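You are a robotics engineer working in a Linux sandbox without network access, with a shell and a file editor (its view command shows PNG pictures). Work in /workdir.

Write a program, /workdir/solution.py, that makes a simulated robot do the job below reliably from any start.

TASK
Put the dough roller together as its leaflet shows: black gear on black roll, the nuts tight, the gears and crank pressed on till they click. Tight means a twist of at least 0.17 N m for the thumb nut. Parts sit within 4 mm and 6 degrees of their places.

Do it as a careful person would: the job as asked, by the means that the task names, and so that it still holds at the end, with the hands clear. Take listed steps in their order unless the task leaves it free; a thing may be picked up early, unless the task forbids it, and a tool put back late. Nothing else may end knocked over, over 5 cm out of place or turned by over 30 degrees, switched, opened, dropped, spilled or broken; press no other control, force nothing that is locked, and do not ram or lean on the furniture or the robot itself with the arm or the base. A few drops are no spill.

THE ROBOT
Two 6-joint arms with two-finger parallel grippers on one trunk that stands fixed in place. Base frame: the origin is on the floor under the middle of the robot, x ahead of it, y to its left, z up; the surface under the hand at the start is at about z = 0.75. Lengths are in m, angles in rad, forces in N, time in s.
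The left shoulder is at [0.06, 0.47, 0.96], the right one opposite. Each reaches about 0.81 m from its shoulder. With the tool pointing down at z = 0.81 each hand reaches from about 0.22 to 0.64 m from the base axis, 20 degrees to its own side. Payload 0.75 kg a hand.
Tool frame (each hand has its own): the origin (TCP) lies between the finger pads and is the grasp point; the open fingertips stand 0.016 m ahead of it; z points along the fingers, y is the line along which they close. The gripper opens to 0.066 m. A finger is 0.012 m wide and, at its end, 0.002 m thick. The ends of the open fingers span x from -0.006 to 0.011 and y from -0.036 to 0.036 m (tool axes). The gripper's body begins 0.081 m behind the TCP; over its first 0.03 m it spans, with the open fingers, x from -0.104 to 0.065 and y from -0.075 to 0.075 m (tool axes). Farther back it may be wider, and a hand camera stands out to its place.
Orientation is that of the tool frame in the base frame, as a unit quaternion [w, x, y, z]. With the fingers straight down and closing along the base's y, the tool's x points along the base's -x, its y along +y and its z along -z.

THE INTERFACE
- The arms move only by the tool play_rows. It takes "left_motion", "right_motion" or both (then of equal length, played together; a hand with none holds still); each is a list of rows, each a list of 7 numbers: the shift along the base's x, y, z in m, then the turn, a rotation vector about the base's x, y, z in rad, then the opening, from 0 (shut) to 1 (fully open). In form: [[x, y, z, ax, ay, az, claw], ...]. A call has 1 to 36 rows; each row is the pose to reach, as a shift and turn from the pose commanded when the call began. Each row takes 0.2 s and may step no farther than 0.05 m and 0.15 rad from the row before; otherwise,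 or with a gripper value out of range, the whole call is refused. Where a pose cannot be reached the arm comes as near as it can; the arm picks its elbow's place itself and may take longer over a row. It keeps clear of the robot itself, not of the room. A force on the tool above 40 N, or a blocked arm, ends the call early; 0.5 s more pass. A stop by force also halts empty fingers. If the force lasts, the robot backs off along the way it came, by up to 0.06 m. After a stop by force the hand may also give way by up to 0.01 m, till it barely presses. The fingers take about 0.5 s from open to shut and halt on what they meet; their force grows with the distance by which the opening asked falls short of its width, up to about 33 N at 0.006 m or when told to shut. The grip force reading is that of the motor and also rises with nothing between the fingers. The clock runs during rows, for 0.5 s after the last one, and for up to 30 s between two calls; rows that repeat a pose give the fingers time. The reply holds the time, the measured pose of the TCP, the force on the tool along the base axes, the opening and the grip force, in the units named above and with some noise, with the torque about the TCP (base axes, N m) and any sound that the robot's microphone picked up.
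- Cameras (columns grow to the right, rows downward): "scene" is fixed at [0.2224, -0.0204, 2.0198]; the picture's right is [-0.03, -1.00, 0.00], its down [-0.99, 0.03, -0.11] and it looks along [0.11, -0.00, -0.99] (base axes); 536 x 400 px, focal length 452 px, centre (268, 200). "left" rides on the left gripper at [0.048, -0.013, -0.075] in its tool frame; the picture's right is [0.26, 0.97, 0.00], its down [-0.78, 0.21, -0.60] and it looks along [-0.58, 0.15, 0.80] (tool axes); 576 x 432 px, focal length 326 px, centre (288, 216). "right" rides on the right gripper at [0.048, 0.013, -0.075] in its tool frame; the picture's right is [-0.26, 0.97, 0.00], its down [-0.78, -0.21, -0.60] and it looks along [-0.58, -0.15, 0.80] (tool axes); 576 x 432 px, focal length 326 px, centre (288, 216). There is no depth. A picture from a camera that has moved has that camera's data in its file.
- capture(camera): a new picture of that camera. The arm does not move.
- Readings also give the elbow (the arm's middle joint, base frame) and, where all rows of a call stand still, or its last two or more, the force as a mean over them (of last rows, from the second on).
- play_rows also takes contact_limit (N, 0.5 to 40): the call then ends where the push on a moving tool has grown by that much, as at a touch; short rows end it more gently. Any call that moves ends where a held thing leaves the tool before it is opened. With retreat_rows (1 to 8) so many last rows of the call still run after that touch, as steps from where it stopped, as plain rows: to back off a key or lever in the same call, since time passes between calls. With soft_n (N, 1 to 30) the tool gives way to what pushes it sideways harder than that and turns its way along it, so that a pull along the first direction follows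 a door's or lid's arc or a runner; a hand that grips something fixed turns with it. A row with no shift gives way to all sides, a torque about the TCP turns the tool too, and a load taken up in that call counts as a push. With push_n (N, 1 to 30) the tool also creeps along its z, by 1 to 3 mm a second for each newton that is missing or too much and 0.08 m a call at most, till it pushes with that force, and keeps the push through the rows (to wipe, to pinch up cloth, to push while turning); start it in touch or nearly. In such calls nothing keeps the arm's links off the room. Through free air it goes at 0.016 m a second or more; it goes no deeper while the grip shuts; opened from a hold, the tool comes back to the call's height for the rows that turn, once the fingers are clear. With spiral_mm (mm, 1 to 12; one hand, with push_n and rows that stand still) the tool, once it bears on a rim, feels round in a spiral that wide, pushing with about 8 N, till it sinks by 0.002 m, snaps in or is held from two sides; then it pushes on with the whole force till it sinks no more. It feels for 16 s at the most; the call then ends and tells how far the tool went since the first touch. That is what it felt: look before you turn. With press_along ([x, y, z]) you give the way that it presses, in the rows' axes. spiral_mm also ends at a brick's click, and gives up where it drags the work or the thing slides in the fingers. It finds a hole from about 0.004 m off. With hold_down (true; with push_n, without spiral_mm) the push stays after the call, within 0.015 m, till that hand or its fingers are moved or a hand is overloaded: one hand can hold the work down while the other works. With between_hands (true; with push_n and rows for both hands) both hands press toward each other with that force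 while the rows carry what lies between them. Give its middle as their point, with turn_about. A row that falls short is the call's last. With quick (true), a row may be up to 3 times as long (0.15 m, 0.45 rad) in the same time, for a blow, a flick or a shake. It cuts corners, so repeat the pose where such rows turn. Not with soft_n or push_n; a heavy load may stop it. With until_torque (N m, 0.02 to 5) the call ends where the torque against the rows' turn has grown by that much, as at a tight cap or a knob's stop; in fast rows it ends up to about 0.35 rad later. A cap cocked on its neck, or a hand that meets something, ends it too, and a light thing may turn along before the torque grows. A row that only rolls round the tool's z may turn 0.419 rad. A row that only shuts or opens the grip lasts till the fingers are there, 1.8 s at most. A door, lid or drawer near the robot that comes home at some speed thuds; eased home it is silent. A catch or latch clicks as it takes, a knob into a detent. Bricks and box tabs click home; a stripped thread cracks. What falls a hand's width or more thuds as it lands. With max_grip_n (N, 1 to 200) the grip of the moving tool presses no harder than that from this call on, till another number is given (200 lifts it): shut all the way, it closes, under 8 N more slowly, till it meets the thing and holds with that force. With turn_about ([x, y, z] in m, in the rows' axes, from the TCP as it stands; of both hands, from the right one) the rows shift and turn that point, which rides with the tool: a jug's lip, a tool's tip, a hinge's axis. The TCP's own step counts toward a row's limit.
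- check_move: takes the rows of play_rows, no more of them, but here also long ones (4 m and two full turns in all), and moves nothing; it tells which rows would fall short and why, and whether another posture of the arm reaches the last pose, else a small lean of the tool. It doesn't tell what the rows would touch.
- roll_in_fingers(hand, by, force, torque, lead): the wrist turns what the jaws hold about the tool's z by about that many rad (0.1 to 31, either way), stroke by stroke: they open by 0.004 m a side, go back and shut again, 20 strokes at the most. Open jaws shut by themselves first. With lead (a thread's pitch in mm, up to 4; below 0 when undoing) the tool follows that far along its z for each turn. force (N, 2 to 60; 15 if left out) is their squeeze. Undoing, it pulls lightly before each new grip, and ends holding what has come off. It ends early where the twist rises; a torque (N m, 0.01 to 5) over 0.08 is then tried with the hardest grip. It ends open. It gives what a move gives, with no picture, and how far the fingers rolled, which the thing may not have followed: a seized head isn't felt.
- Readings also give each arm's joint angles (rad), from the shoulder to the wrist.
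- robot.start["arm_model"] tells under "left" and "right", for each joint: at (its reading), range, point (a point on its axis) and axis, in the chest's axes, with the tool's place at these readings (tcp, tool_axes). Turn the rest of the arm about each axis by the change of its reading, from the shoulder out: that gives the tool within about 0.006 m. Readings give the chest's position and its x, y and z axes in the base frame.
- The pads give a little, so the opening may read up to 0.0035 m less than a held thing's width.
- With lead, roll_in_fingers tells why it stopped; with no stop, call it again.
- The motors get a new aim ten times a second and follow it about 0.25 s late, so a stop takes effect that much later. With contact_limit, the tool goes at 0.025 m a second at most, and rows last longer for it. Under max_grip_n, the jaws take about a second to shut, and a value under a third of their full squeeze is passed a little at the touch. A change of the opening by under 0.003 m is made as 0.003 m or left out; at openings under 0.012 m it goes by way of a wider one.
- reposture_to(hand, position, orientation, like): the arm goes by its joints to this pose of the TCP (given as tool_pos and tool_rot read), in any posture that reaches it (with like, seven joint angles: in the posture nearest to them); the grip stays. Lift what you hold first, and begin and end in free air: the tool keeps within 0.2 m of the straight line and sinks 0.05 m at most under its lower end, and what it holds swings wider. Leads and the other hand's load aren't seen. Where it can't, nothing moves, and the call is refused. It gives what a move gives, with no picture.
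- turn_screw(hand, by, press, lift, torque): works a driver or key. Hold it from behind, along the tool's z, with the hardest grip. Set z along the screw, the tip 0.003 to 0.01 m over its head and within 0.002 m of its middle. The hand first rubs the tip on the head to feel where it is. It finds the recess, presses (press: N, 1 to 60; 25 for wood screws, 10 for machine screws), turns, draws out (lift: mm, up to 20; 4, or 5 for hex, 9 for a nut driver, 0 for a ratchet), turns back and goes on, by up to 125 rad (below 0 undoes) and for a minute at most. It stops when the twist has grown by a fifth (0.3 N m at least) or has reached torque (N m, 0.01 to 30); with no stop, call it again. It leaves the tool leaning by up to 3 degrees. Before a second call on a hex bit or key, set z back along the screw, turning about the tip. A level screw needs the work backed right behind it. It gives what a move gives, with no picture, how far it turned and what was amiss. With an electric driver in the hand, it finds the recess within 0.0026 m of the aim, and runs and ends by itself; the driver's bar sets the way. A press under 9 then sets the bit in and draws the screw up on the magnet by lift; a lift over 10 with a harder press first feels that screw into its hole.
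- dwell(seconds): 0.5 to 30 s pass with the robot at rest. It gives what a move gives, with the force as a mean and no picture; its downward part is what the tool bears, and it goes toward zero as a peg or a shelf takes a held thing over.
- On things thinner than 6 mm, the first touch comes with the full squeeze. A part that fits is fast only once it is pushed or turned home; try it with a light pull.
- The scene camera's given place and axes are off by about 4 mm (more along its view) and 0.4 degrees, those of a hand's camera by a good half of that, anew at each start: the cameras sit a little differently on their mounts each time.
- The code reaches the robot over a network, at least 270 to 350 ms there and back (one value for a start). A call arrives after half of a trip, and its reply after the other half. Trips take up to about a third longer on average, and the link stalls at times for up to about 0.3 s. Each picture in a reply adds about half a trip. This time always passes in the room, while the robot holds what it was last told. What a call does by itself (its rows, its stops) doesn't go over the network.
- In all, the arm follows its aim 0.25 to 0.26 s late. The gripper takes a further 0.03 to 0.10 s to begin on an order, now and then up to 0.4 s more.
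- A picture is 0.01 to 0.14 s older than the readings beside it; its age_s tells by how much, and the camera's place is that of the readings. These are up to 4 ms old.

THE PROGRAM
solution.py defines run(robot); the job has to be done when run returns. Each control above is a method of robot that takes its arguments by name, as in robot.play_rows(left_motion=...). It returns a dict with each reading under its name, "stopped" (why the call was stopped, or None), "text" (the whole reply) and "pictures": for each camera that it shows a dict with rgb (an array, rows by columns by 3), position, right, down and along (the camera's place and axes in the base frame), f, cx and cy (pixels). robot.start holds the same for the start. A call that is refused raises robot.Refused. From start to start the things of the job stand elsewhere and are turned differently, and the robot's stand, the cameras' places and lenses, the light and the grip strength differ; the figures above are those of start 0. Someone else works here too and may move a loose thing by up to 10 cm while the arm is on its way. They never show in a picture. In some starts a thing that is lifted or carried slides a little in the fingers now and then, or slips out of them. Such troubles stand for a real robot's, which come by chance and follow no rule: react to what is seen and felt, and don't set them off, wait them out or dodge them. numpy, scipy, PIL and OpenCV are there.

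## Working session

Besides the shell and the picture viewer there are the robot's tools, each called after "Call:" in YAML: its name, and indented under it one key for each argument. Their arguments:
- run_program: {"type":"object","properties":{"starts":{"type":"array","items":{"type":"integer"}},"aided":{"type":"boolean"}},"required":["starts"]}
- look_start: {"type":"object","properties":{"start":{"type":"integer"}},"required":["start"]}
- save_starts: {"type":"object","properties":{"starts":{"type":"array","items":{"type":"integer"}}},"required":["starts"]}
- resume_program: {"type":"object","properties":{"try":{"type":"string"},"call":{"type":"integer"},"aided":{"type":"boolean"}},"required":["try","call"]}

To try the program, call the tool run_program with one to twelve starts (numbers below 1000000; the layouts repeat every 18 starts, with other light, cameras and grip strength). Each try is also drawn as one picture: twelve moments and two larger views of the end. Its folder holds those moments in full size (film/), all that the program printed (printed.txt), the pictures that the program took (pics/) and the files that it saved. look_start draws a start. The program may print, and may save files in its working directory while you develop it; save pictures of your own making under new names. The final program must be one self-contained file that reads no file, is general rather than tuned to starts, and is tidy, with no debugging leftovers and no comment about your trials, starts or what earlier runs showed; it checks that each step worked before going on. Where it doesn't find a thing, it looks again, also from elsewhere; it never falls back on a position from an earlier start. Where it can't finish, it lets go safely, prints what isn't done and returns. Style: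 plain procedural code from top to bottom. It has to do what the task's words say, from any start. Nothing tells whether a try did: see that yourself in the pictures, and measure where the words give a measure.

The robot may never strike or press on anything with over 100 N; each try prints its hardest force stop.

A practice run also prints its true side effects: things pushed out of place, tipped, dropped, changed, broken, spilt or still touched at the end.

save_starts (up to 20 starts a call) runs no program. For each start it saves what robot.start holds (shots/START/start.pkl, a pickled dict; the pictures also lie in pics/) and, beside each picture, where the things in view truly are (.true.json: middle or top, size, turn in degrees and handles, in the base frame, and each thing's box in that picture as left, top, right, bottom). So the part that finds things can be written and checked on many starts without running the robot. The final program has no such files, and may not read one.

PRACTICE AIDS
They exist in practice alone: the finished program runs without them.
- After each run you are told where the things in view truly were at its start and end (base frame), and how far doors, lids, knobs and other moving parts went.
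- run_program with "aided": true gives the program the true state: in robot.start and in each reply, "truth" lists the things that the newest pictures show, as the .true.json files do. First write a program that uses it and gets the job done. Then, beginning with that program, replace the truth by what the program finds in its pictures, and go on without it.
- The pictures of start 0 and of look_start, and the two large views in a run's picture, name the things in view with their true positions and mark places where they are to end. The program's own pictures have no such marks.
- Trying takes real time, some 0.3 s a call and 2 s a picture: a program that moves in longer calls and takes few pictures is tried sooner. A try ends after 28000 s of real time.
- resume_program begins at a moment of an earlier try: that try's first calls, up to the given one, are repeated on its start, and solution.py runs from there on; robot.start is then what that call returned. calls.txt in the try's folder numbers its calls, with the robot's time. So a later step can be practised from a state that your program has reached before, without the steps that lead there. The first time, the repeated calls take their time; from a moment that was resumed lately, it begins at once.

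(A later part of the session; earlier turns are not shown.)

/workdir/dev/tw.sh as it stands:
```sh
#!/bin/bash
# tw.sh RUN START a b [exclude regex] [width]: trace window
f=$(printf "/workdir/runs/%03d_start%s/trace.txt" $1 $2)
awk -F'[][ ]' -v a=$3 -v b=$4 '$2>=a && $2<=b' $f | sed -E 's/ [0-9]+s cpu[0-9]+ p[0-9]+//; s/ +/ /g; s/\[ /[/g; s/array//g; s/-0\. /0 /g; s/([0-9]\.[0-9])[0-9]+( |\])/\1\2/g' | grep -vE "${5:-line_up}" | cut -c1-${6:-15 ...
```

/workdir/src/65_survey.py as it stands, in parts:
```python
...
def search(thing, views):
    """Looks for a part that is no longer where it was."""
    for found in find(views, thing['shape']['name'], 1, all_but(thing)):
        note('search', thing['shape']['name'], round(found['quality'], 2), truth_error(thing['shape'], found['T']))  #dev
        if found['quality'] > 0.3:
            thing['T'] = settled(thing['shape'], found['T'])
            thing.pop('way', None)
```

```bash
cd /workdir && dev/tw.sh 36 1008 1130 1215 "line_up\|frame \|press" 200 | head -50; python3 dev/sn.py 36 1008 1130-1185,white 300 | tail -1
```

```text
[1135] search white gear 0.7 at [446. -342. 768.] up [-0.3 0 0.9] err [-1. 1. -4.] tilt 112
[1139] inspect white gear 0.6 at [445. -342. 770.] up [-0.3 -0.1 0.9] err [-2. 1. -2.] tilt 112
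[1139] PLAN white gear 0.8 right [20.3 0. 0. ] [-0.0 0.5 -0.8 ] [0.8 0.2 -0.4] [87. -15.5]
[1142] sight 0.2 186 [-0.3 2.3 -2.1]
[1142] SETBACK the white gear is not where it was
[1146] inspect white gear 0.5 at [445. -340. 769.] up [-0.3 -0.0 0.9] err [-2. 3. -3.] tilt 112
[1148] inspect white gear 0.5 at [445. -341. 770.] up [-0.3 0.1 0.9] err [-2. 2. -2.] tilt 112
[1148] PLAN white gear 0.8 right [20.3 0. 0. ] [-0.0 0.6 -0.7] [0.8 0.2 -0.4] [87. -15.5]
[1150] sight 0.2 180 [-1.2 1.7 -2.5]
[1150] SETBACK the white gear is not where it was
[1154] inspect white gear 0.6 at [445. -342. 770.] up [-0.3 0.3 0.8] err [-2. 1. -2.] tilt 112
[1154] PLAN white gear 0.8 right [20.3 0. 0. ] [-0.0 0.6 -0.8 ] [0.8 0.2 -0.4] [87. -15.5]
[1156] sight 0.4 174 [-0.3 1.8 -4.8]
[1158] sight 0.2 193 [-1.3 3.3 -2.1]
[1158] SETBACK the white gear is not where it was
[1162] inspect white gear 0.5 at [445. -342. 769.] up [-0.3 0. 0.9] err [-2. 1. -3.] tilt 112
[1164] inspect white gear 0.5 at [446. -342. 770.] up [-0.3 -0.0 0.9] err [-1. 1. -2.] tilt 112
[1164] PLAN white gear 0.8 right [20.3 0. 0. ] [-0.1 0.5 -0.8] [0.8 0.2 -0.4] [87. -15.5]
[1166] sight 0.4 180 [-0.8 1.7 -5.0]
[1168] sight 0.2 190 [-1.6 2.7 -1.9]
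[1168] SETBACK the white gear is not where it was
[1172] inspect white gear 0.4 at [445. -341. 769.] up [-0.3 0.0 0.9] err [-2. 2. -3.] tilt 112
[1174] inspect white gear 0.5 at [445. -341. 769.] up [-0.3 0.0 0.9] err [-2. 2. -3.] tilt 112
[1174] PLAN white gear 0.9 right [20.3 0. 0. ] [-0.1 0.5 -0.8] [0.8 0.2 -0.4] [87. -15.5]
[1176] sight 0.6 146 [0.1 0.1 -0.0]
[1178] sight 0.6 132 [-0.1 0.5 -0.2]
[1180] line_up 2 0.78
[1181] at grasp [3.4 0.3 -0.2] low
[1182] grip 18.6 of 20.7
[1184] held 0.1 0.5 [170] 11 [0.1 0. 1.4 0.0 -0.1 -0.0] [1.9 -0.3 1.0 0.0 -0.3 -0.1] 18.6
[1187] held 0.5 0.5 [102] 1 [0.0 0.0 -0.1 -0.0 -0.0 0.0] [-0.0 0.0 -0.2 -0.0 -0.3 0.0] 18.6
[1187] frame 0.7 0.7 [164] [-0.6 1.1 0.0 0.2 0.0 0.0]
[1196] line_up 7 1.53
[1197] held 0.5 0.5 [102] 1 [-0.0 0.0 -0.0 -0.0 -0.0 0.0] [-0.0 0.0 -0.0 -0.0 -0.2 0.0] 18.6
[1197] frame 0.6 0.6 [184] [-0.2 1.0 -0.9 0.1 0.0 0.0]
[1198] line_up 0 0.27
[1202] feel (48.3 2.0 -0.3) (43.6 1.7 0.2) (41.5 1.6 0.0) (38.6 2.0 1.0)
[1203] held 0.6 0.6 [102] 1 [0.1 0. -0.3 -0.0 -0.0 0.0] [0.2 0.0 -0.7 -0.0 -0.0 0.1] 18.6
[1203] frame 0.6 0.5 [210] [-0.7 0.8 -0.0 -0.0 0.0 0.1 ]
[1203] entry white gear 0 38.6 seen (38.6 2.1 -0.1) of 44.50000000000001
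[1204] press 0 left 30.2 F [0.4, 0.5, -1.3] T [-0.04, -0.09, -0.0] w 0.0 g 32.6 [1.5 -0.0 -1.2 -0.3 -0.1 -0.0]
[1205] press 0 left 21.8 F [0.2, 1.1, -1.4] T [0.0, -0.08, -0.0] w 0.0 g 33.0 [1.8 0 -0.8 -0.7 -0.1 0.1]
[1206] press 0 left 13.1 F [1.6, 1.0, -1.6] T [-0.05, 0.08, 0.0] w 0.0 g 32.8 [2.4 -0.0 -0.3 -0.1 0. -0.1 ]
[1207] press 0 left 4.9 F [0.7, 0.2, -1.0] T [0.0, -0.03, -0.0] w 0.0 g 33.5 [2.5 -0.0 -1.0 -0.6 -0.3 0.1 ]
[1208] press 0 left 2.1 F [1.2, 0.3, -1.6] T [-0.03, 0.05, -0.0] w 0.0 g 33.0 [2.9 -0.0 0.2 -0.0 0.0 -0.1]
[1209] press 0 left -0.5 F [0.5, 0.9, -2.4] T [-0.07, -0.07, -0.0] w 0.0 g 32.9 [3.0 -0.0 -0.1 -0.2 -0.0 -0.1]
[1210] press 0 left -1.7 F [0.1, -1.8, -0.9] T [-0.08, 0.08, 0.0] w 0.0 g 32.6 [3.0 -0.0 0.3 0.1 0.1 -0.5]
[1211] press 0 left -2.1 F [-2.6, -3.8, 1.3] T [0.02, 0.02, 0.0] w 0.0 g 32.4 [3.3 0.0 -1.0 -0.2 -0.0 -0.8]
[1212] press 4 left -2.2 F [-0.9, -7.2, -0.2] T [-0.04, -0.05, -0.1] w 0.0 g 32.4 [3.0 0.0 -1.1 -0.1 -0.0 -0.7]
[1213] press 8 left -2.3 F [-1.4, -11.1, 1.3] T [-0.06, -0.14, -0.1] w 0.0 g 32.9 [2.7 0.0 -1.3 -0.1 0.0 -0.6]
28
```

View /workdir/pics/m.png

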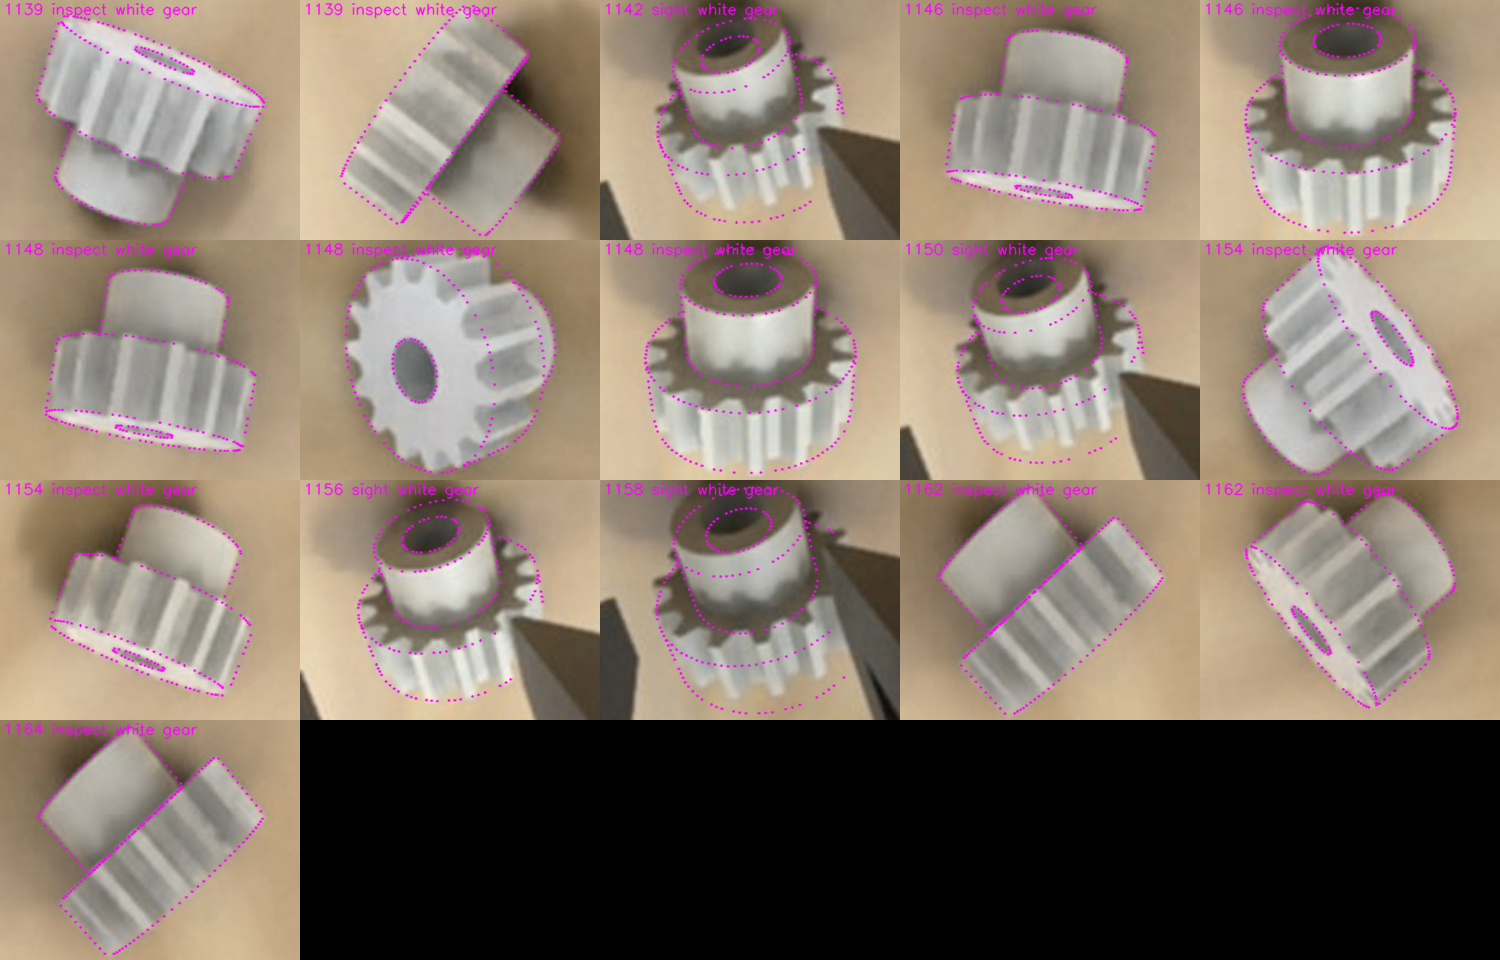

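```bash
cd /workdir && python3 - <<'E'
import re,glob,numpy as np,collections
C=collections.Counter();A=collections.Counter()
for f in sorted(glob.glob('/workdir/runs/03[236]_start*/trace.txt')):
    lines=open(f).read().split('\n');cur=None;seq=[]
    for i,l in enumerate(lines):
        m=re.search(r'PLAN (\D+) [\d.]+ (\w+) \[([^\]]*)\]',l)
        if m: cur=m[1]+' '+m[2]+(' '+' '.join(m[3].split()[1:]) if m[1]=='guard' else '')
        m=re.search(r'\]   frame ([\d.]+) ([\d.]+) \[(\d+)\] ',l)
        if m and 'held' in lines[i-1]+lines[i-2] and 'entry' not in lines[i+1]:
            A[cur]+=1
            if not(int(m[3])>30 and max(float(m[1]),float(m[2]))>0.25): C[cur]+=1
for k in A: print(k,C[k],A[k])
E
dev/tw.sh 36 1023 150 200 "line_up\|frame " 240 | head -30;  dev/tw.sh 36 1024 400 560 "line_up\|held" 260 | head -60
```

```text
None 0 27
block right 1 239
idler roll left 0 73
drive roll left 12 89
bar right 0 164
nut right 0 337
nut left 0 67
black gear right 5 111
white gear right 0 99
cover right 4 91
crank right 6 98
guard left 11.5 27.4 44 94
guard right 11.5 27.4 8 31
block left 0 27
guard left 12. 54. 0 15
cover left 2 2
tray right 0 6
[166] feel (-0.9 1.0 77.0) (0.8 -0.4 71.7) (-0.3 1.1 71.1) R(1.3 1.0 71.8) (-0.4 1.4 70.0) (0.7 -1.3 64.8) (0.4 1.4 62.0) (-0.4 0.2 59.2) (-0.3 0.6 54.9) (-0.2 0.5 50.6) (0.1 -0.2 48.8) (-0.5 0.4 45.6) (0.0 0.0 40.6) (-1.1 1.5 39.0) (-0.7 1
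[167] entry tray 0 3.0 seen (-1.1 1.1 3.0) of 3.0
[168] bedded (0.9 1.3 3.4)
[174] frame 0.6 0.6 [88 500] [-0.5 -1.0 -0.4 0.0 -0.1 0.0]
[174] seat 0.7 0.7 [150 412] [2.9 3.3 0.0 0.5 -0.1 0.1] truth (([2. , 2. , 0.5]), 0, None)
[178] frame 0.6 0.6 [107 500 500 500] [-1.2 1.4 -2.1 1.3 0.0 0.2]
[178] seat 0.7 0.7 [148 412 439 354] [3.1 3.1 0.3 -0.1 0.1 -0.0] truth (([2. , 2. , 0.5]), 0, None)
[178] STEP tray NOT DONE
[178] PLAN tray 1.2 right [-12. 60.5 12. ] [-0.0 0 -1. ] [-0.0 0 -1. ] [0. 0.]
[180] frame 0.5 0.5 [75] [-0.5 -8.2 -0.6 -0.0 0.0 0.0]
[182] frame 0.6 0.6 [78] [-0.9 -0.1 -0.6 -0.0 0.0 0.1 ]
[183] line_up 1 0.14
[186] at grasp [0.6 0.7 -0.2] 
[187] grip 1.9 of 4.2
[200] frame 0.7 0.7 [500 500 500] [-0.3 0.4 0.5 -0.1 -0.0 -0.0]
[200] second look 0.7 0.7 [228 293 471] [0.7 0.7 0.7] [0.1 0.7 -0.6 0.1 -0.8 -0.2] [0.1 0.7 -0.7 0.1 -0.8 -0.2] at [381. -106. 786.] up [0.0 0. 1. ] err [0. -1. -2.] tilt 0
[410] feel (-0.5 -0.0 26.9) (-1.9 -0.5 24.9) (-2.1 -0.4 24.7) R(-1.7 -1.0 23.2) (-2.0 -0.5 23.1) R(-1.6 -0.5 21.5) (-1.9 -0.6 21.5) R(-1.5 -0.1 19.5) (-1.8 -0.5 20.1) R(-1.6 -0.8 18.8) (-1.9 -1.0 19.2) R(-1.5 -1.3 17.2) (-1.6 -0.4 17.4) R(-1.8 -0.9 16.6) (-1.9
[411] held 0.3 0.3 [262] 11 [-0.3 -0.3 0.2 0.0 0.0 -0.5] [-3.9 -0.8 1.3 0.8 1.2 -1.7] 22.6
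[411] frame 0.3 0.4 [168] [-0.2 2.0 4.1 -0.7 -0.7 1.9]
[411] entry block 2 16.8 seen (0.8 3.5 16.8) of 3.0
[413] held 0.2 0.3 [331] 11 [-0.6 -0.3 -0.7 0.0 -0.1 -0.5] [-3.2 -0.5 -4.3 0.8 -5.6 -1.3 ] 22.6
[413] frame 0.4 0.5 [152] [3.6 0.4 3.3 -0.9 -1.0 0.6]
[422] line_up 7 1.9
[437] feel (-2.7 -1.3 29.5) R(-1.1 -5.2 25.4) (-2.4 0.1 23.1) (-2.3 -2.1 20.5) (-2.5 -0.4 20.6) R(-2.0 -2.5 17.0) (-2.6 -1.3 18.7) R(-2.2 -2.5 16.3) (-2.9 -2.0 16.8) R(-2.5 -2.7 15.9) (-2.7 -2.5 16.1) R(-2.5 -3.1 15.3) (-2.9 -2.8 15.6) R(-2.6 -3.4 14.6) (-2.6 
[438] held 0.3 0.3 [266] 11 [0.5 -0.2 0.9 0.2 0.3 -0.0] [0.4 -1.1 1.3 1.9 0.6 -0.7] 22.6
[438] frame 0.3 0.5 [182] [3.6 1.2 4.0 -0.1 -0.6 0.3]
[438] entry block 3 12.8 seen (-0.3 -0.9 11.2) of 3.0
[440] held 0.2 0.2 [231] 11 [-0.3 0.3 0.2 0.1 0.0 0.3] [0.0 0.7 2.1 -1.1 -0.6 1.5] 22.6
[440] frame 0.3 0.5 [161] [4.3 0.0 2.9 -1.0 -1.2 0.5]
[449] line_up 7 1.64
[462] feel (1.1 0.5 21.3) (0.8 -0.0 19.1) (0.6 -0.1 18.6) R(0.6 -0.6 18.1) (0.1 -0.5 17.1) R(-0.1 -2.3 13.7) (-0.5 -2.1 13.7) R(-0.4 -2.2 13.6) (-0.7 -1.9 13.6) R(-0.2 -2.4 13.2) (-0.5 -2.3 13.4) R(-0.3 -2.4 13.0) (-0.5 -2.1 13.1)
[463] held 0.2 0.3 [297] 11 [-0.9 -0.0 0.7 -0.5 0.4 -1.4] [-0.1 0.3 1.7 -1.0 -1.1 -2.6] 22.6
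[463] frame 0.3 0.4 [169] [0.1 2.8 4.7 -0.1 -0.6 1.8]
[463] entry block 4 12.1 seen (-0.5 6.5 9.2) of 3.0
[465] held 0.2 0.2 [295] 11 [-0.1 -0.0 1.1 -0.1 0.3 -0.2] [-2.1 -0.6 2.2 2.3 -2.0 -0.4] 22.6
[465] frame 0.3 0.4 [135] [2.5 0.8 3.6 -0.9 -0.9 0.8]
[472] held 0.1 0.2 [269] 11 [-0.2 0.3 0.3 0.0 0.1 -0.1] [0.8 1.8 -0.5 -1.3 1.8 1.8] 22.6
[472] frame 0.6 0.4 [500 306] [-0.4 0.7 -1.1 -0.1 -0.1 -0.1]
[472] frame 0.3 0.4 [215] [13.2 -5.6 1.2 -1.4 -1.3 -1.1]
[472] second look 0.2 0.3 [281 293] [0.2 0.3] [4.3 -3.8 -4.5 -7.4 -0.2 -1.9] [4.3 7.0 -0.2 -7.4 1.3 -2.3] at [391. 78. 861.] up [0.0 0.1 0.9] err [-8. -1. -3.] tilt 27
[473] held 0.2 0.2 [270] 11 [-0.1 0.2 -0.1 0.0 0.1 -0.0] [-0.1 1.8 1.8 -1.1 -0.1 1.2] 22.6
[473] frame 0.3 0.4 [216] [13.7 -5.2 1.3 -1.0 -1.5 -1.3]
[482] line_up 7 4.3
[483] held 0.2 0.2 [228] 11 [0.7 0.5 -0.8 0.0 0.1 0.3] [1.3 1.1 -1.2 -0.7 1.8 2.1] 22.6
[483] frame 0.3 0.5 [152] [4.7 -0.3 2.9 -1.0 -1.1 0.3]
[492] line_up 7 1.27
[493] held 0.2 0.2 [259] 11 [-0.4 0.5 0.5 0.1 -0.1 0.1] [-2. 1.4 2.9 -1.7 0.5 1.2] 22.6
[493] frame 0.3 0.5 [188] [2.4 0.1 3.7 -0.6 -0.8 1.6]
[502] line_up 7 0.83
[514] feel (-0.9 -2.9 20.4) (1.7 1.7 17.4) (-2.1 -1.4 15.2) (0.2 0.8 12.4) (0.0 1.6 10.8) (-0.2 1.8 10.6) R(-0.2 1.4 10.3) (-0.4 1.8 10.5) R(-0.0 1.1 10.7) (-0.4 0.7 10.8) R(0.0 1.4 10.5) (-0.2 1.7 10.4)
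[515] held 0.2 0.3 [219] 11 [0.9 0.2 -0.9 0.1 -0.7 0.0] [-0.7 0.3 -2.1 1.2 1.1 -0.9] 22.6
[515] SLID 3.7
[515] frame 0.4 0.4 [209] [-1.6 2.9 5.2 -0.3 -0.4 2.3]
[515] entry block 5 15.6 seen (3.1 11.4 13.9) of 3.0
[517] held 0.1 0.2 [212] 11 [-0.7 -0.1 1.2 0. 0.2 -0.1] [-2.1 -0.7 2.7 2.6 0.8 -2.5] 22.6
[517] frame 0.3 0.5 [161] [1.7 -0.0 3.8 -0.6 -0.7 1.9 ]
[524] held 0.1 0.1 [235] 11 [0.4 0.8 -1.2 0.2 0.0 0.5] [-1.5 0.1 1.5 1.9 0.4 -0.7] 22.6
[524] frame 0.5 0.5 [500 357] [-2.1 0.4 -2.5 0.1 0.1 -0.2]
[524] frame 0.5 0.5 [184] [2.8 -0.7 3.2 -0.9 -0.9 1.0]
[524] second look 0.3 0.6 [280 384] [0.2 0.4] [-1.1 3.1 0.4 0.4 -0.3 3.2] [-1.0 -16.5 3.8 -48.7 0.5 3.7 ] at [410. 75. 866.] up [0 -0.0 1. ] err [13. -3. 1.] tilt 51
[525] held 0.1 0.1 [235] 11 [0.4 0.8 -1.0 0.1 0.3 0.3] [-1.4 0.2 1.2 1.9 0.6 -0.9] 22.6
[525] frame 0.5 0.5 [183] [2.8 -0.7 3.1 -0.9 -0.8 1.1 ]
[534] line_up 7 1.72
[535] held 0.1 0.2 [230] 11 [-0.6 0.3 0.2 0.1 -0.0 0.1] [-2.8 1.7 4.0 -1.4 -1.1 0.1] 22.6
[535] frame 0.5 0.5 [187] [1.9 -0.3 3.2 -0.8 -0.6 0.8]
[543] line_up 7 2.48
[554] feel (0.6 -0.9 21.9) (0.8 0.3 20.2) (0.5 -0.6 18.1) (1.2 3.8 18.2) R(0.6 0.7 18.2) (0.5 0.8 18.3) R(0.7 1.1 19.1) (0.2 -1.1 18.2) R(0.8 1.1 20.6) (0.3 -0.3 18.1) (0.6 1.8 18.3)
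[555] held 0.1 0.2 [222] 11 [-0.2 0.4 -0.6 0.1 0.2 0.2] [-1.0 0.4 -1.0 0.6 3.9 1.7 ] 22.6
[555] frame 0.4 0.4 [180] [2.4 -0.0 2.9 -0.8 -1.1 1.0]
[555] entry block 6 18.2 seen (2.7 0.5 18.8) of 3.0
[556] SETBACK the block does not go in
[559] held 0.1 0.1 [240] 11 [-0.0 0.1 -0.0 0. 0.0 0.1] [-0.5 0.8 0.5 -0.9 0.2 -0.5] 22.6
```

```bash
cd /workdir && cat src/85_frame.py src/90_job.py
```

```text
# ---------------------------------------------------------------- bringing the frame within reach

STUDS = np.array([(x, y, 0.114) for x in (-0.0701, 0.0701) for y in (-0.0441, 0.0441)])
FOOTPRINT = np.array([(x, y, 0) for x in np.linspace(-0.125, 0.125, 26) for y in np.linspace(-0.075, 0.075, 16)])


def working_place():
    """The place nearest to the frame's own from which each stud can be reached with a hand pointing straight down,
    and which leaves room for a hand between the frame and the robot."""
    T = frame_pose()
    xs, ys, yaws = np.meshgrid(np.arange(TABLE['near'] + 0.06, T[0, 3] + 0.005, 0.005), T[1, 3] + np.arange(-0.09, 0.091, 0.005),
                               np.arctan2(T[1, 0], T[0, 0]) + np.radians(np.arange(-12, 12.1, 2)))
    places = poses(np.c_[xs.ravel(), ys.ravel(), np.full(xs.size, T[2, 3])], turns(2, yaws.ravel()))

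    def placed(points):
        return points @ np.swapaxes(places[:, :3, :3], 1, 2) + places[:, None, :3, 3]
    reach = np.min([norm(placed(STUDS)[..., :2] - arm['shoulder'][:2]) for arm in ARMS.values()], 0).max(1)
    outline = placed(FOOTPRINT[[0, 7, 15, -16, -8, -1]])
    cost = norm(places[:, :3, 3] - T[:3, 3]) + 0.1 * np.abs(yaws.ravel() + np.pi / 2) + 300 * np.maximum(reach - 0.555, 0) ** 2
    cost += 3 * np.maximum(TABLE['near'] + 0.004 - outline[..., 0].min(1), 0) + 2 * np.maximum(0.39 - xs.ravel(), 0)
    for board in things_named('rack board', 'gear board'):
        gaps = (np.abs(apply(inv(board['T']), outline)[..., :2]) - board['shape']['solids'][0].max((0, 1))[:2]).max(-1).min(1)
        cost += 30 * np.maximum(0.012 - gaps, 0)
    return places[cost.argmin()]


def between_poses(A, B, count):
    return np.array([nudged(A, difference(B, A) * share) for share in np.linspace(0, 1, count)])


def corridor_to(place):
    return np.vstack([apply(T, FOOTPRINT) for T in between_poses(frame_pose(), place, 4)])


def frame_holds(place):
    """A grasp on the frame for each hand that suits the whole way to the place, with the hands clear of each other."""
    frame = things_named('frame')[0]
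    cloud, stops, options = obstacles(frame), between_poses(frame['T'], place, 3), []
    for arm in ARMS.values():
        options.append([])
        for grasp in grasps_of(frame['shape']):
            stances = [stance(arm, T @ grasp['tools'][0], grasp, -0.002 * EZ, cloud) for T in stops]
            if all(q is not None for _, q in stances) and np.abs(stances[0][1] - stances[-1][1]).max() < 1.5:
                qs = np.array([q for _, q in stances])
                options[-1].append(dict(arm=arm, grasp=grasp, q=qs[0], cost=grasp['cost'] + np.mean([cost for cost, _ in stances]),
                                        balls=arm_balls(arm, qs + joint_error(arm, qs))))
    pairs = [(a, b) for a in options[0] for b in options[1] if a['grasp']['point'][0] < 0 < b['grasp']['point'][0]
             and (norm(a['balls'][0][:, :, None] - b['balls'][0][:, None]) - a['balls'][1] - a['balls'][1][:, None]).min() > 0.015]
    if not pairs:
        raise Setback('no way to hold the frame')
    return min(pairs, key=lambda pair: pair[0]['cost'] + pair[1]['cost'])


def put_aside(thing, keep_out, ups=None):
    """Moves a loose part to a free spot away from some points."""
    inspect(thing)
    grasps, cloud = grasps_of(thing['shape']), obstacles(thing)
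    start, goal = site(thing['T'], way_out(thing), grasps), staging(thing['shape'], grasps, cloud, keep_out, ups)
    holds = cheapest_way(start, None, goal, grasps, cloud)[1]
    if not holds:
        return push_free(thing)
    pick(thing, holds[0])
    set_down(holds[0]['arm'], holds[1])


def drag(holds, place):
    """Slides the frame to a place with both hands."""
    frame, arms = things_named('frame')[0], [hold['arm'] for hold in holds]
    for arm, hold in zip(arms, holds):
        arm['claw'] = hold['grasp']['opening'] / OPEN
        on_frame = hold['grasp']['tools'][0]
        travel(arm, straight(arm, backed(frame['T'] @ on_frame, STAND_OFF), 0.02, hold['q'])[-1])
        tool = frame_seen(look(arm['hand'])) @ on_frame
        glide(arm, backed(tool, 0.02), within=0.0015)
        glide(arm, tool, 0.005, 0.002)
    if all([grip(arm, hold['grasp']) for arm, hold in zip(arms, holds)]):
        start, lead = frame['T'], np.zeros(6)
        seats = [inv(start) @ tool_of(arm) for arm in arms]
        before = np.array([apply(tool_of(arm), (0, 0, 0.01)) for arm in arms])
        for _ in range(12):
            change = difference(place, frame['T'])
            note('  drag', change * [1000, 1000, 1000, 57, 57, 57], lead[:3] * 1000, [NOW['read'][h + '_contact_force'] for h in ARMS])  #dev
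            if norm(change[:2]) < 0.003 and abs(change[5]) < 0.025:
                break
            goal = nudged(frame['T'], change * min(1, 0.05 / norm(change[:2])))
            stops = between_poses(frame['T'], nudged(goal, lead), 12)[1:]
            paths = {arm['hand']: aims_along(arm, [nearest_posture(arm, T @ on_frame, arm['q']) for T in stops])[0] for arm, on_frame in zip(arms, seats)}
            stopped = play(paths)['stopped']
            after = np.array([apply(tool_of(arm), (0, 0, 0.01)) for arm in arms])
            spin = np.cross(unit(before[1] - before[0]), unit(after[1] - after[0]))[2]
            frame['T'] = nudged(start, np.r_[(after - before).mean(0) * (1, 1, 0), 0, 0, np.arcsin(spin)], before.mean(0))
            lead = np.clip(lead + 0.8 * difference(goal, frame['T']), -np.array([0.025, 0.015, 0, 0, 0, 0.1]), [0.025, 0.015, 0, 0, 0, 0.1])
            if stopped:
                break
        play({arm['hand']: [resting_aim(arm, arm['q'])] * 2 for arm in arms})
    for arm, hold in zip(arms, holds):
        let_go(arm, hold['grasp']['opening'])


def refit_frame():
    """Measures the frame anew with both hands' cameras and adds the pictures to their calibration."""
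    frame, views = things_named('frame')[0], []
    for arm in ARMS.values():
        views += close_views(arm, apply(frame['T'], STUDS * (1, 1, 0.6)), 3, ())
    for reaches in ((16, 12, 8, 6, 4, 3), (4, 3, 2)):
        found = fit(views, frame['shape'], frame['T'], belief(LYING_FLAT), reaches, all_but(frame), 3)
        move_frame(found['T'])
        new = sightings_of(frame, views, found)
        calibrate(SIGHTINGS + new, views)
    note('frame refit', found['edges'], np.array([s['misfit'] for s in new]), truth_error(frame['shape'], frame['T']))  #dev
    SIGHTINGS.extend(new)


def forget_frame():
    """What was seen of the frame so far still calibrates the arms, but no longer tells where the frame is."""
    frame = things_named('frame')[0]
    before = dict(frame)
    SIGHTINGS[:] = [dict(s, thing=before) if s['thing'] is frame else s for s in SIGHTINGS]


def find_frame_again():
    for arm in ARMS.values():
        park(arm)
    forget_frame()
    scene = look('scene')
    move_frame(find_landmark(scene, 'frame', clues([scene], KINDS['frame'], 1, (), 0.07)[0], 0.06, 44)['T'])
    THINGS.pop()
    refit_frame()


def bring_frame_near():
    """Clears one part out of the frame's way or, once that is done or can't be done, drags the frame."""
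    place = working_place()
    corridor = corridor_to(place)
    for thing in lying_on(corridor[:, :2], 0.012):
        if apply(inv(frame_pose()), middle_of(thing))[1] < 0.06 and thing.get('in the way', 0) < 3:
            thing['in the way'] = thing.get('in the way', 0) + 1
            return put_aside(thing, np.vstack([corridor + shift for shift in (0.03 * EY, -0.03 * EY, -0.08 * EX)]))
    holds = frame_holds(place)
    forget_frame()
    drag(holds, place)
    refit_frame()


# ---------------------------------------------------------------- the job

def easiest_part(steps):
    """The part to fetch next for one of these seats; one that was left half in comes first."""
    name = steps[0]['name']
    for step in steps:
        if step['thing']:
            return step['thing']
    if not any(thing['state'] == 'loose' for thing in things_named(name)):
        take_stock(look_round(), 0.3)
    things = [thing for thing in things_named(name) if thing['state'] == 'loose']
    if not things:
        raise Setback(f'no {name} is to be seen')
    return things[0] if len(things) == 1 else min(things, key=lambda thing: min(plan(thing, steps)['cost'], 30) + thing.get('setbacks', 0))


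def lying_on(points, margin, *ignored):
    """The loose parts that come within a margin of some points."""
    tree = cKDTree(points)
    return [thing for thing in loose_things() if not thing.get('started') and all(thing is not other for other in ignored)
            and tree.query(apply(thing['T'], cloud_of(thing['shape']))[:, :points.shape[1]])[0].min() < margin]


def is_overturned(thing):
    name, ups = thing['shape']['name'], twins_of(thing['shape'])[:, :3, :3] @ thing['T'][2, :3]
    return name in TOPPLES and np.max(ups @ np.transpose(STANDS[name])) < 0.7


def make_room(thing, steps):
    """Moves aside a loose part that keeps the hand from this one or from its seat; failing that, rights this one or slides it on."""
    spots = np.array([middle_of(thing)] + [(frame_pose() @ step['T'])[:3, 3] for step in steps])
    others = sorted([other for other in loose_things() if other is not thing], key=lambda other: norm(spots - middle_of(other)).min())[:4]
    if plan(thing, steps, others)['cost'] == np.inf:
        return put_aside(thing, apply(frame_pose(), FOOTPRINT), TOPPLES[thing['shape']['name']]) if is_overturned(thing) else push_free(thing)
    for ignored in [[other] for other in others] + [others[:count] for count in range(2, len(others) + 1)]:
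        if plan(thing, steps, ignored)['cost'] < np.inf:
            return put_aside(ignored[-1], (spots[:, None] + np.c_[circle(0.06), np.zeros(24)]).reshape(-1, 3))


def review(arm, step, home):
    """Looks how a part sits that was let go at its seat; home tells whether it was felt to get there.
    The step may be done, the part may be left on its way in, which marks it as started, or it lies loose."""
    thing, name = step['thing'], step['name']
    offset = None if name in PRESSED and home else check_seat(arm, thing, step)
    if offset is None and name in FASTENED and home:
        offset, thing['T'] = np.zeros(6), frame_pose() @ step['T']
    if offset is None:
        thing['started'] = False
    elif (home or name in PRESSED and thing['mounted twice']) and is_seated(step, offset):
        step['done'], thing['state'], thing['started'] = True, 'fixed', False
    elif name in FASTENED:
        thing['started'] = norm(np.cross(offset[:3], step['way'])) < 0.004 and -offset[:3] @ step['way'] < step['entry'] - 0.003
    else:
        thing['started'] = name in ('tray', 'cover') and norm(offset[:3]) < 0.015


def mount(arm, hold, step):
    """Puts the held part into its seat, lets go and checks it."""
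    thing, name, started = arm['held'], step['name'], arm['held'].get('started')
    if started:
        place = aligned(thing['shape'], step['T'], inv(frame_pose()) @ thing['T'])
    else:
        place = inv(frame_pose()) @ hold['T']
        come_before(arm, hold, place, step)
    thing['way'] = frame_pose()[:3, :3] @ step['way'] * (step['entry'] + 0.015)
    home = drive_home(arm, *start_in(arm, place, step, started), name)
    step['thing'], thing['started'], thing['mounted twice'] = thing, name in FASTENED, started
    let_go(arm, thing['grasp']['opening'])
    if name == 'crank':
        call('dwell', seconds=25)
    review(arm, step, home)


def work_on(steps):
    """One carry toward filling one of some seats for the same kind of part."""
    thing = easiest_part(steps)
    for other in lying_on(apply(frame_pose() @ steps[0]['T'], cloud_of(thing['shape'])), 0.003, thing, *things_named(steps[0]['name']))[:1]:
        return put_aside(other, apply(frame_pose(), FOOTPRINT))
    if thing.get('started'):
        steps = [step for step in steps if step['thing'] is thing]
        if thing.pop('setbacks', 0):
            return review(nearer_arm(middle_of(thing)), steps[0], False)
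    else:
        inspect(thing)
    way = plan(thing, steps)
    note('PLAN', steps[0]['name'], round(float(way['cost']), 1), *(way['cost'] < np.inf and (way['start']['arm']['hand'], way['start']['grasp']['point'] * 1000, way['start']['tool'][:3, 2], way['end']['tool'][:3, 2], way['step'] and way['step']['T'][:2, 3] * 1000) or ()))  #dev
    if way['cost'] == np.inf and thing.get('started'):
        raise Setback(f"no way to take hold of the {steps[0]['name']} again")
    if way['cost'] == np.inf:
        return make_room(thing, steps)
    thing['setbacks'] = thing.get('setbacks', 0) + 1
    if thing['setbacks'] % 3 == 0 and 'way' not in thing and thing['shape']['round_about'] is None:
        return push_free(thing)
    arm, step = way['start']['arm'], way['step']
    pick(thing, way['start'])
    thing['setbacks'] = 0
    for other in steps:
        other['thing'] = thing if thing.get('started') else None
    if not step:
        way['start']['grasp']['cost'] += 0.2
        return set_down(arm, way['end'])
    keep(cam='state', state=state(), call=NOW['calls'], tag='picked')  #dev
    mount(arm, way['end'], step)
    note('STEP', step['name'], 'done' if step['done'] else 'NOT DONE')  #dev
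    keep(cam='state', state=state(), call=NOW['calls'], tag=step['name'])  #dev


def withdraw(arm):
    """Takes a hand out of a tight spot: a held part back along its way in, an empty hand back along its fingers."""
    thing = arm['held']
    if thing and not thing.get('started'):
        way, qs = way_out(thing), [arm['q']]
        for distance in np.arange(0.005, norm(way) + 0.04, 0.005):
            options = postures(arm, shifted(tool_of(arm), -unit(way) * distance))[0]
            qs += [q for q in options if np.abs(q - qs[-1]).max() < 0.3][:1]
        tight = np.flatnonzero(clearance(arm, qs, arm['width'], obstacles()) < 0.008)
        if len(tight) and len(qs) > 1:
            follow(arm, qs[1:tight[-1] + 3])
    elif thing or arm['claw'] == 0 or clearance(arm, arm['q'], arm['width'], obstacles())[0] < 0.004:
        let_go(arm, max(arm['width'] + 0.008, 0.02))


def recover():
    """After a setback: frees both hands and, if need be, finds the frame again."""
    for thing in things_named('tray', 'cover'):
        thing['started'] = False
    for arm in ARMS.values():
        for remedy in (check_grip, withdraw, lambda arm: arm['held'] and put_down(arm)):
            try:
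                remedy(arm)
            except TROUBLES:
                note('RECOVERY SETBACK', trouble())  #dev
                continue
    if things_named('frame')[0].get('lost'):
        find_frame_again()
        things_named('frame')[0]['lost'] = False


def keep_trying(task, finished, attempts):
    """Repeats a task till it is finished, putting things right after each setback."""
    troubled = False
    for _ in range(attempts):
        try:
            if troubled:
                recover()
            if finished():
                break
            troubled = any(arm['held'] for arm in ARMS.values())
            if not troubled:
                task()
        except TROUBLES:
            note('SETBACK', trouble())  #dev
            troubled = True
    return finished()


def assemble():
    for name in dict.fromkeys(step['name'] for step in STEPS):
        steps = [step for step in STEPS if step['name'] == name]
        if not keep_trying(lambda: work_on([step for step in steps if not step['done']]), lambda: all(step['done'] for step in steps), 18 + 6 * len(steps)):
            return


def first_views():
    """The pictures of the survey, which is made anew if the frame or a board is not found."""
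    for _ in range(3):
        try:
            return survey()
        except TROUBLES:
            THINGS.clear()
    raise Setback('the frame and the boards are not to be seen')


def get_ready():
    views = first_views()
    if take_stock(views, 0.45):
        take_stock(views + look_round(), 0.3)
    keep(cam='state', state=state(), call=NOW['calls'], tag='surveyed')  #dev
    keep_trying(bring_frame_near, lambda: norm(working_place()[:3, 3] - frame_pose()[:3, 3]) < 0.009, 12)
    keep(cam='state', state=state(), call=NOW['calls'], tag='ready')  #dev


def clear_hands():
    recover()
    for arm in ARMS.values():
        park(arm)


def run(robot):
    LINK['robot'] = robot
    set_up_arms(robot.start)
    try:
        get_ready()
        assemble()
        clear_hands()
    except TROUBLES as trouble:
        print(f'Stopped: {trouble}.')
    missing = [step['name'] for step in STEPS if not step['done']]
    print('Not done: ' + ', '.join(missing) if missing else 'The dough roller is put together.')
```

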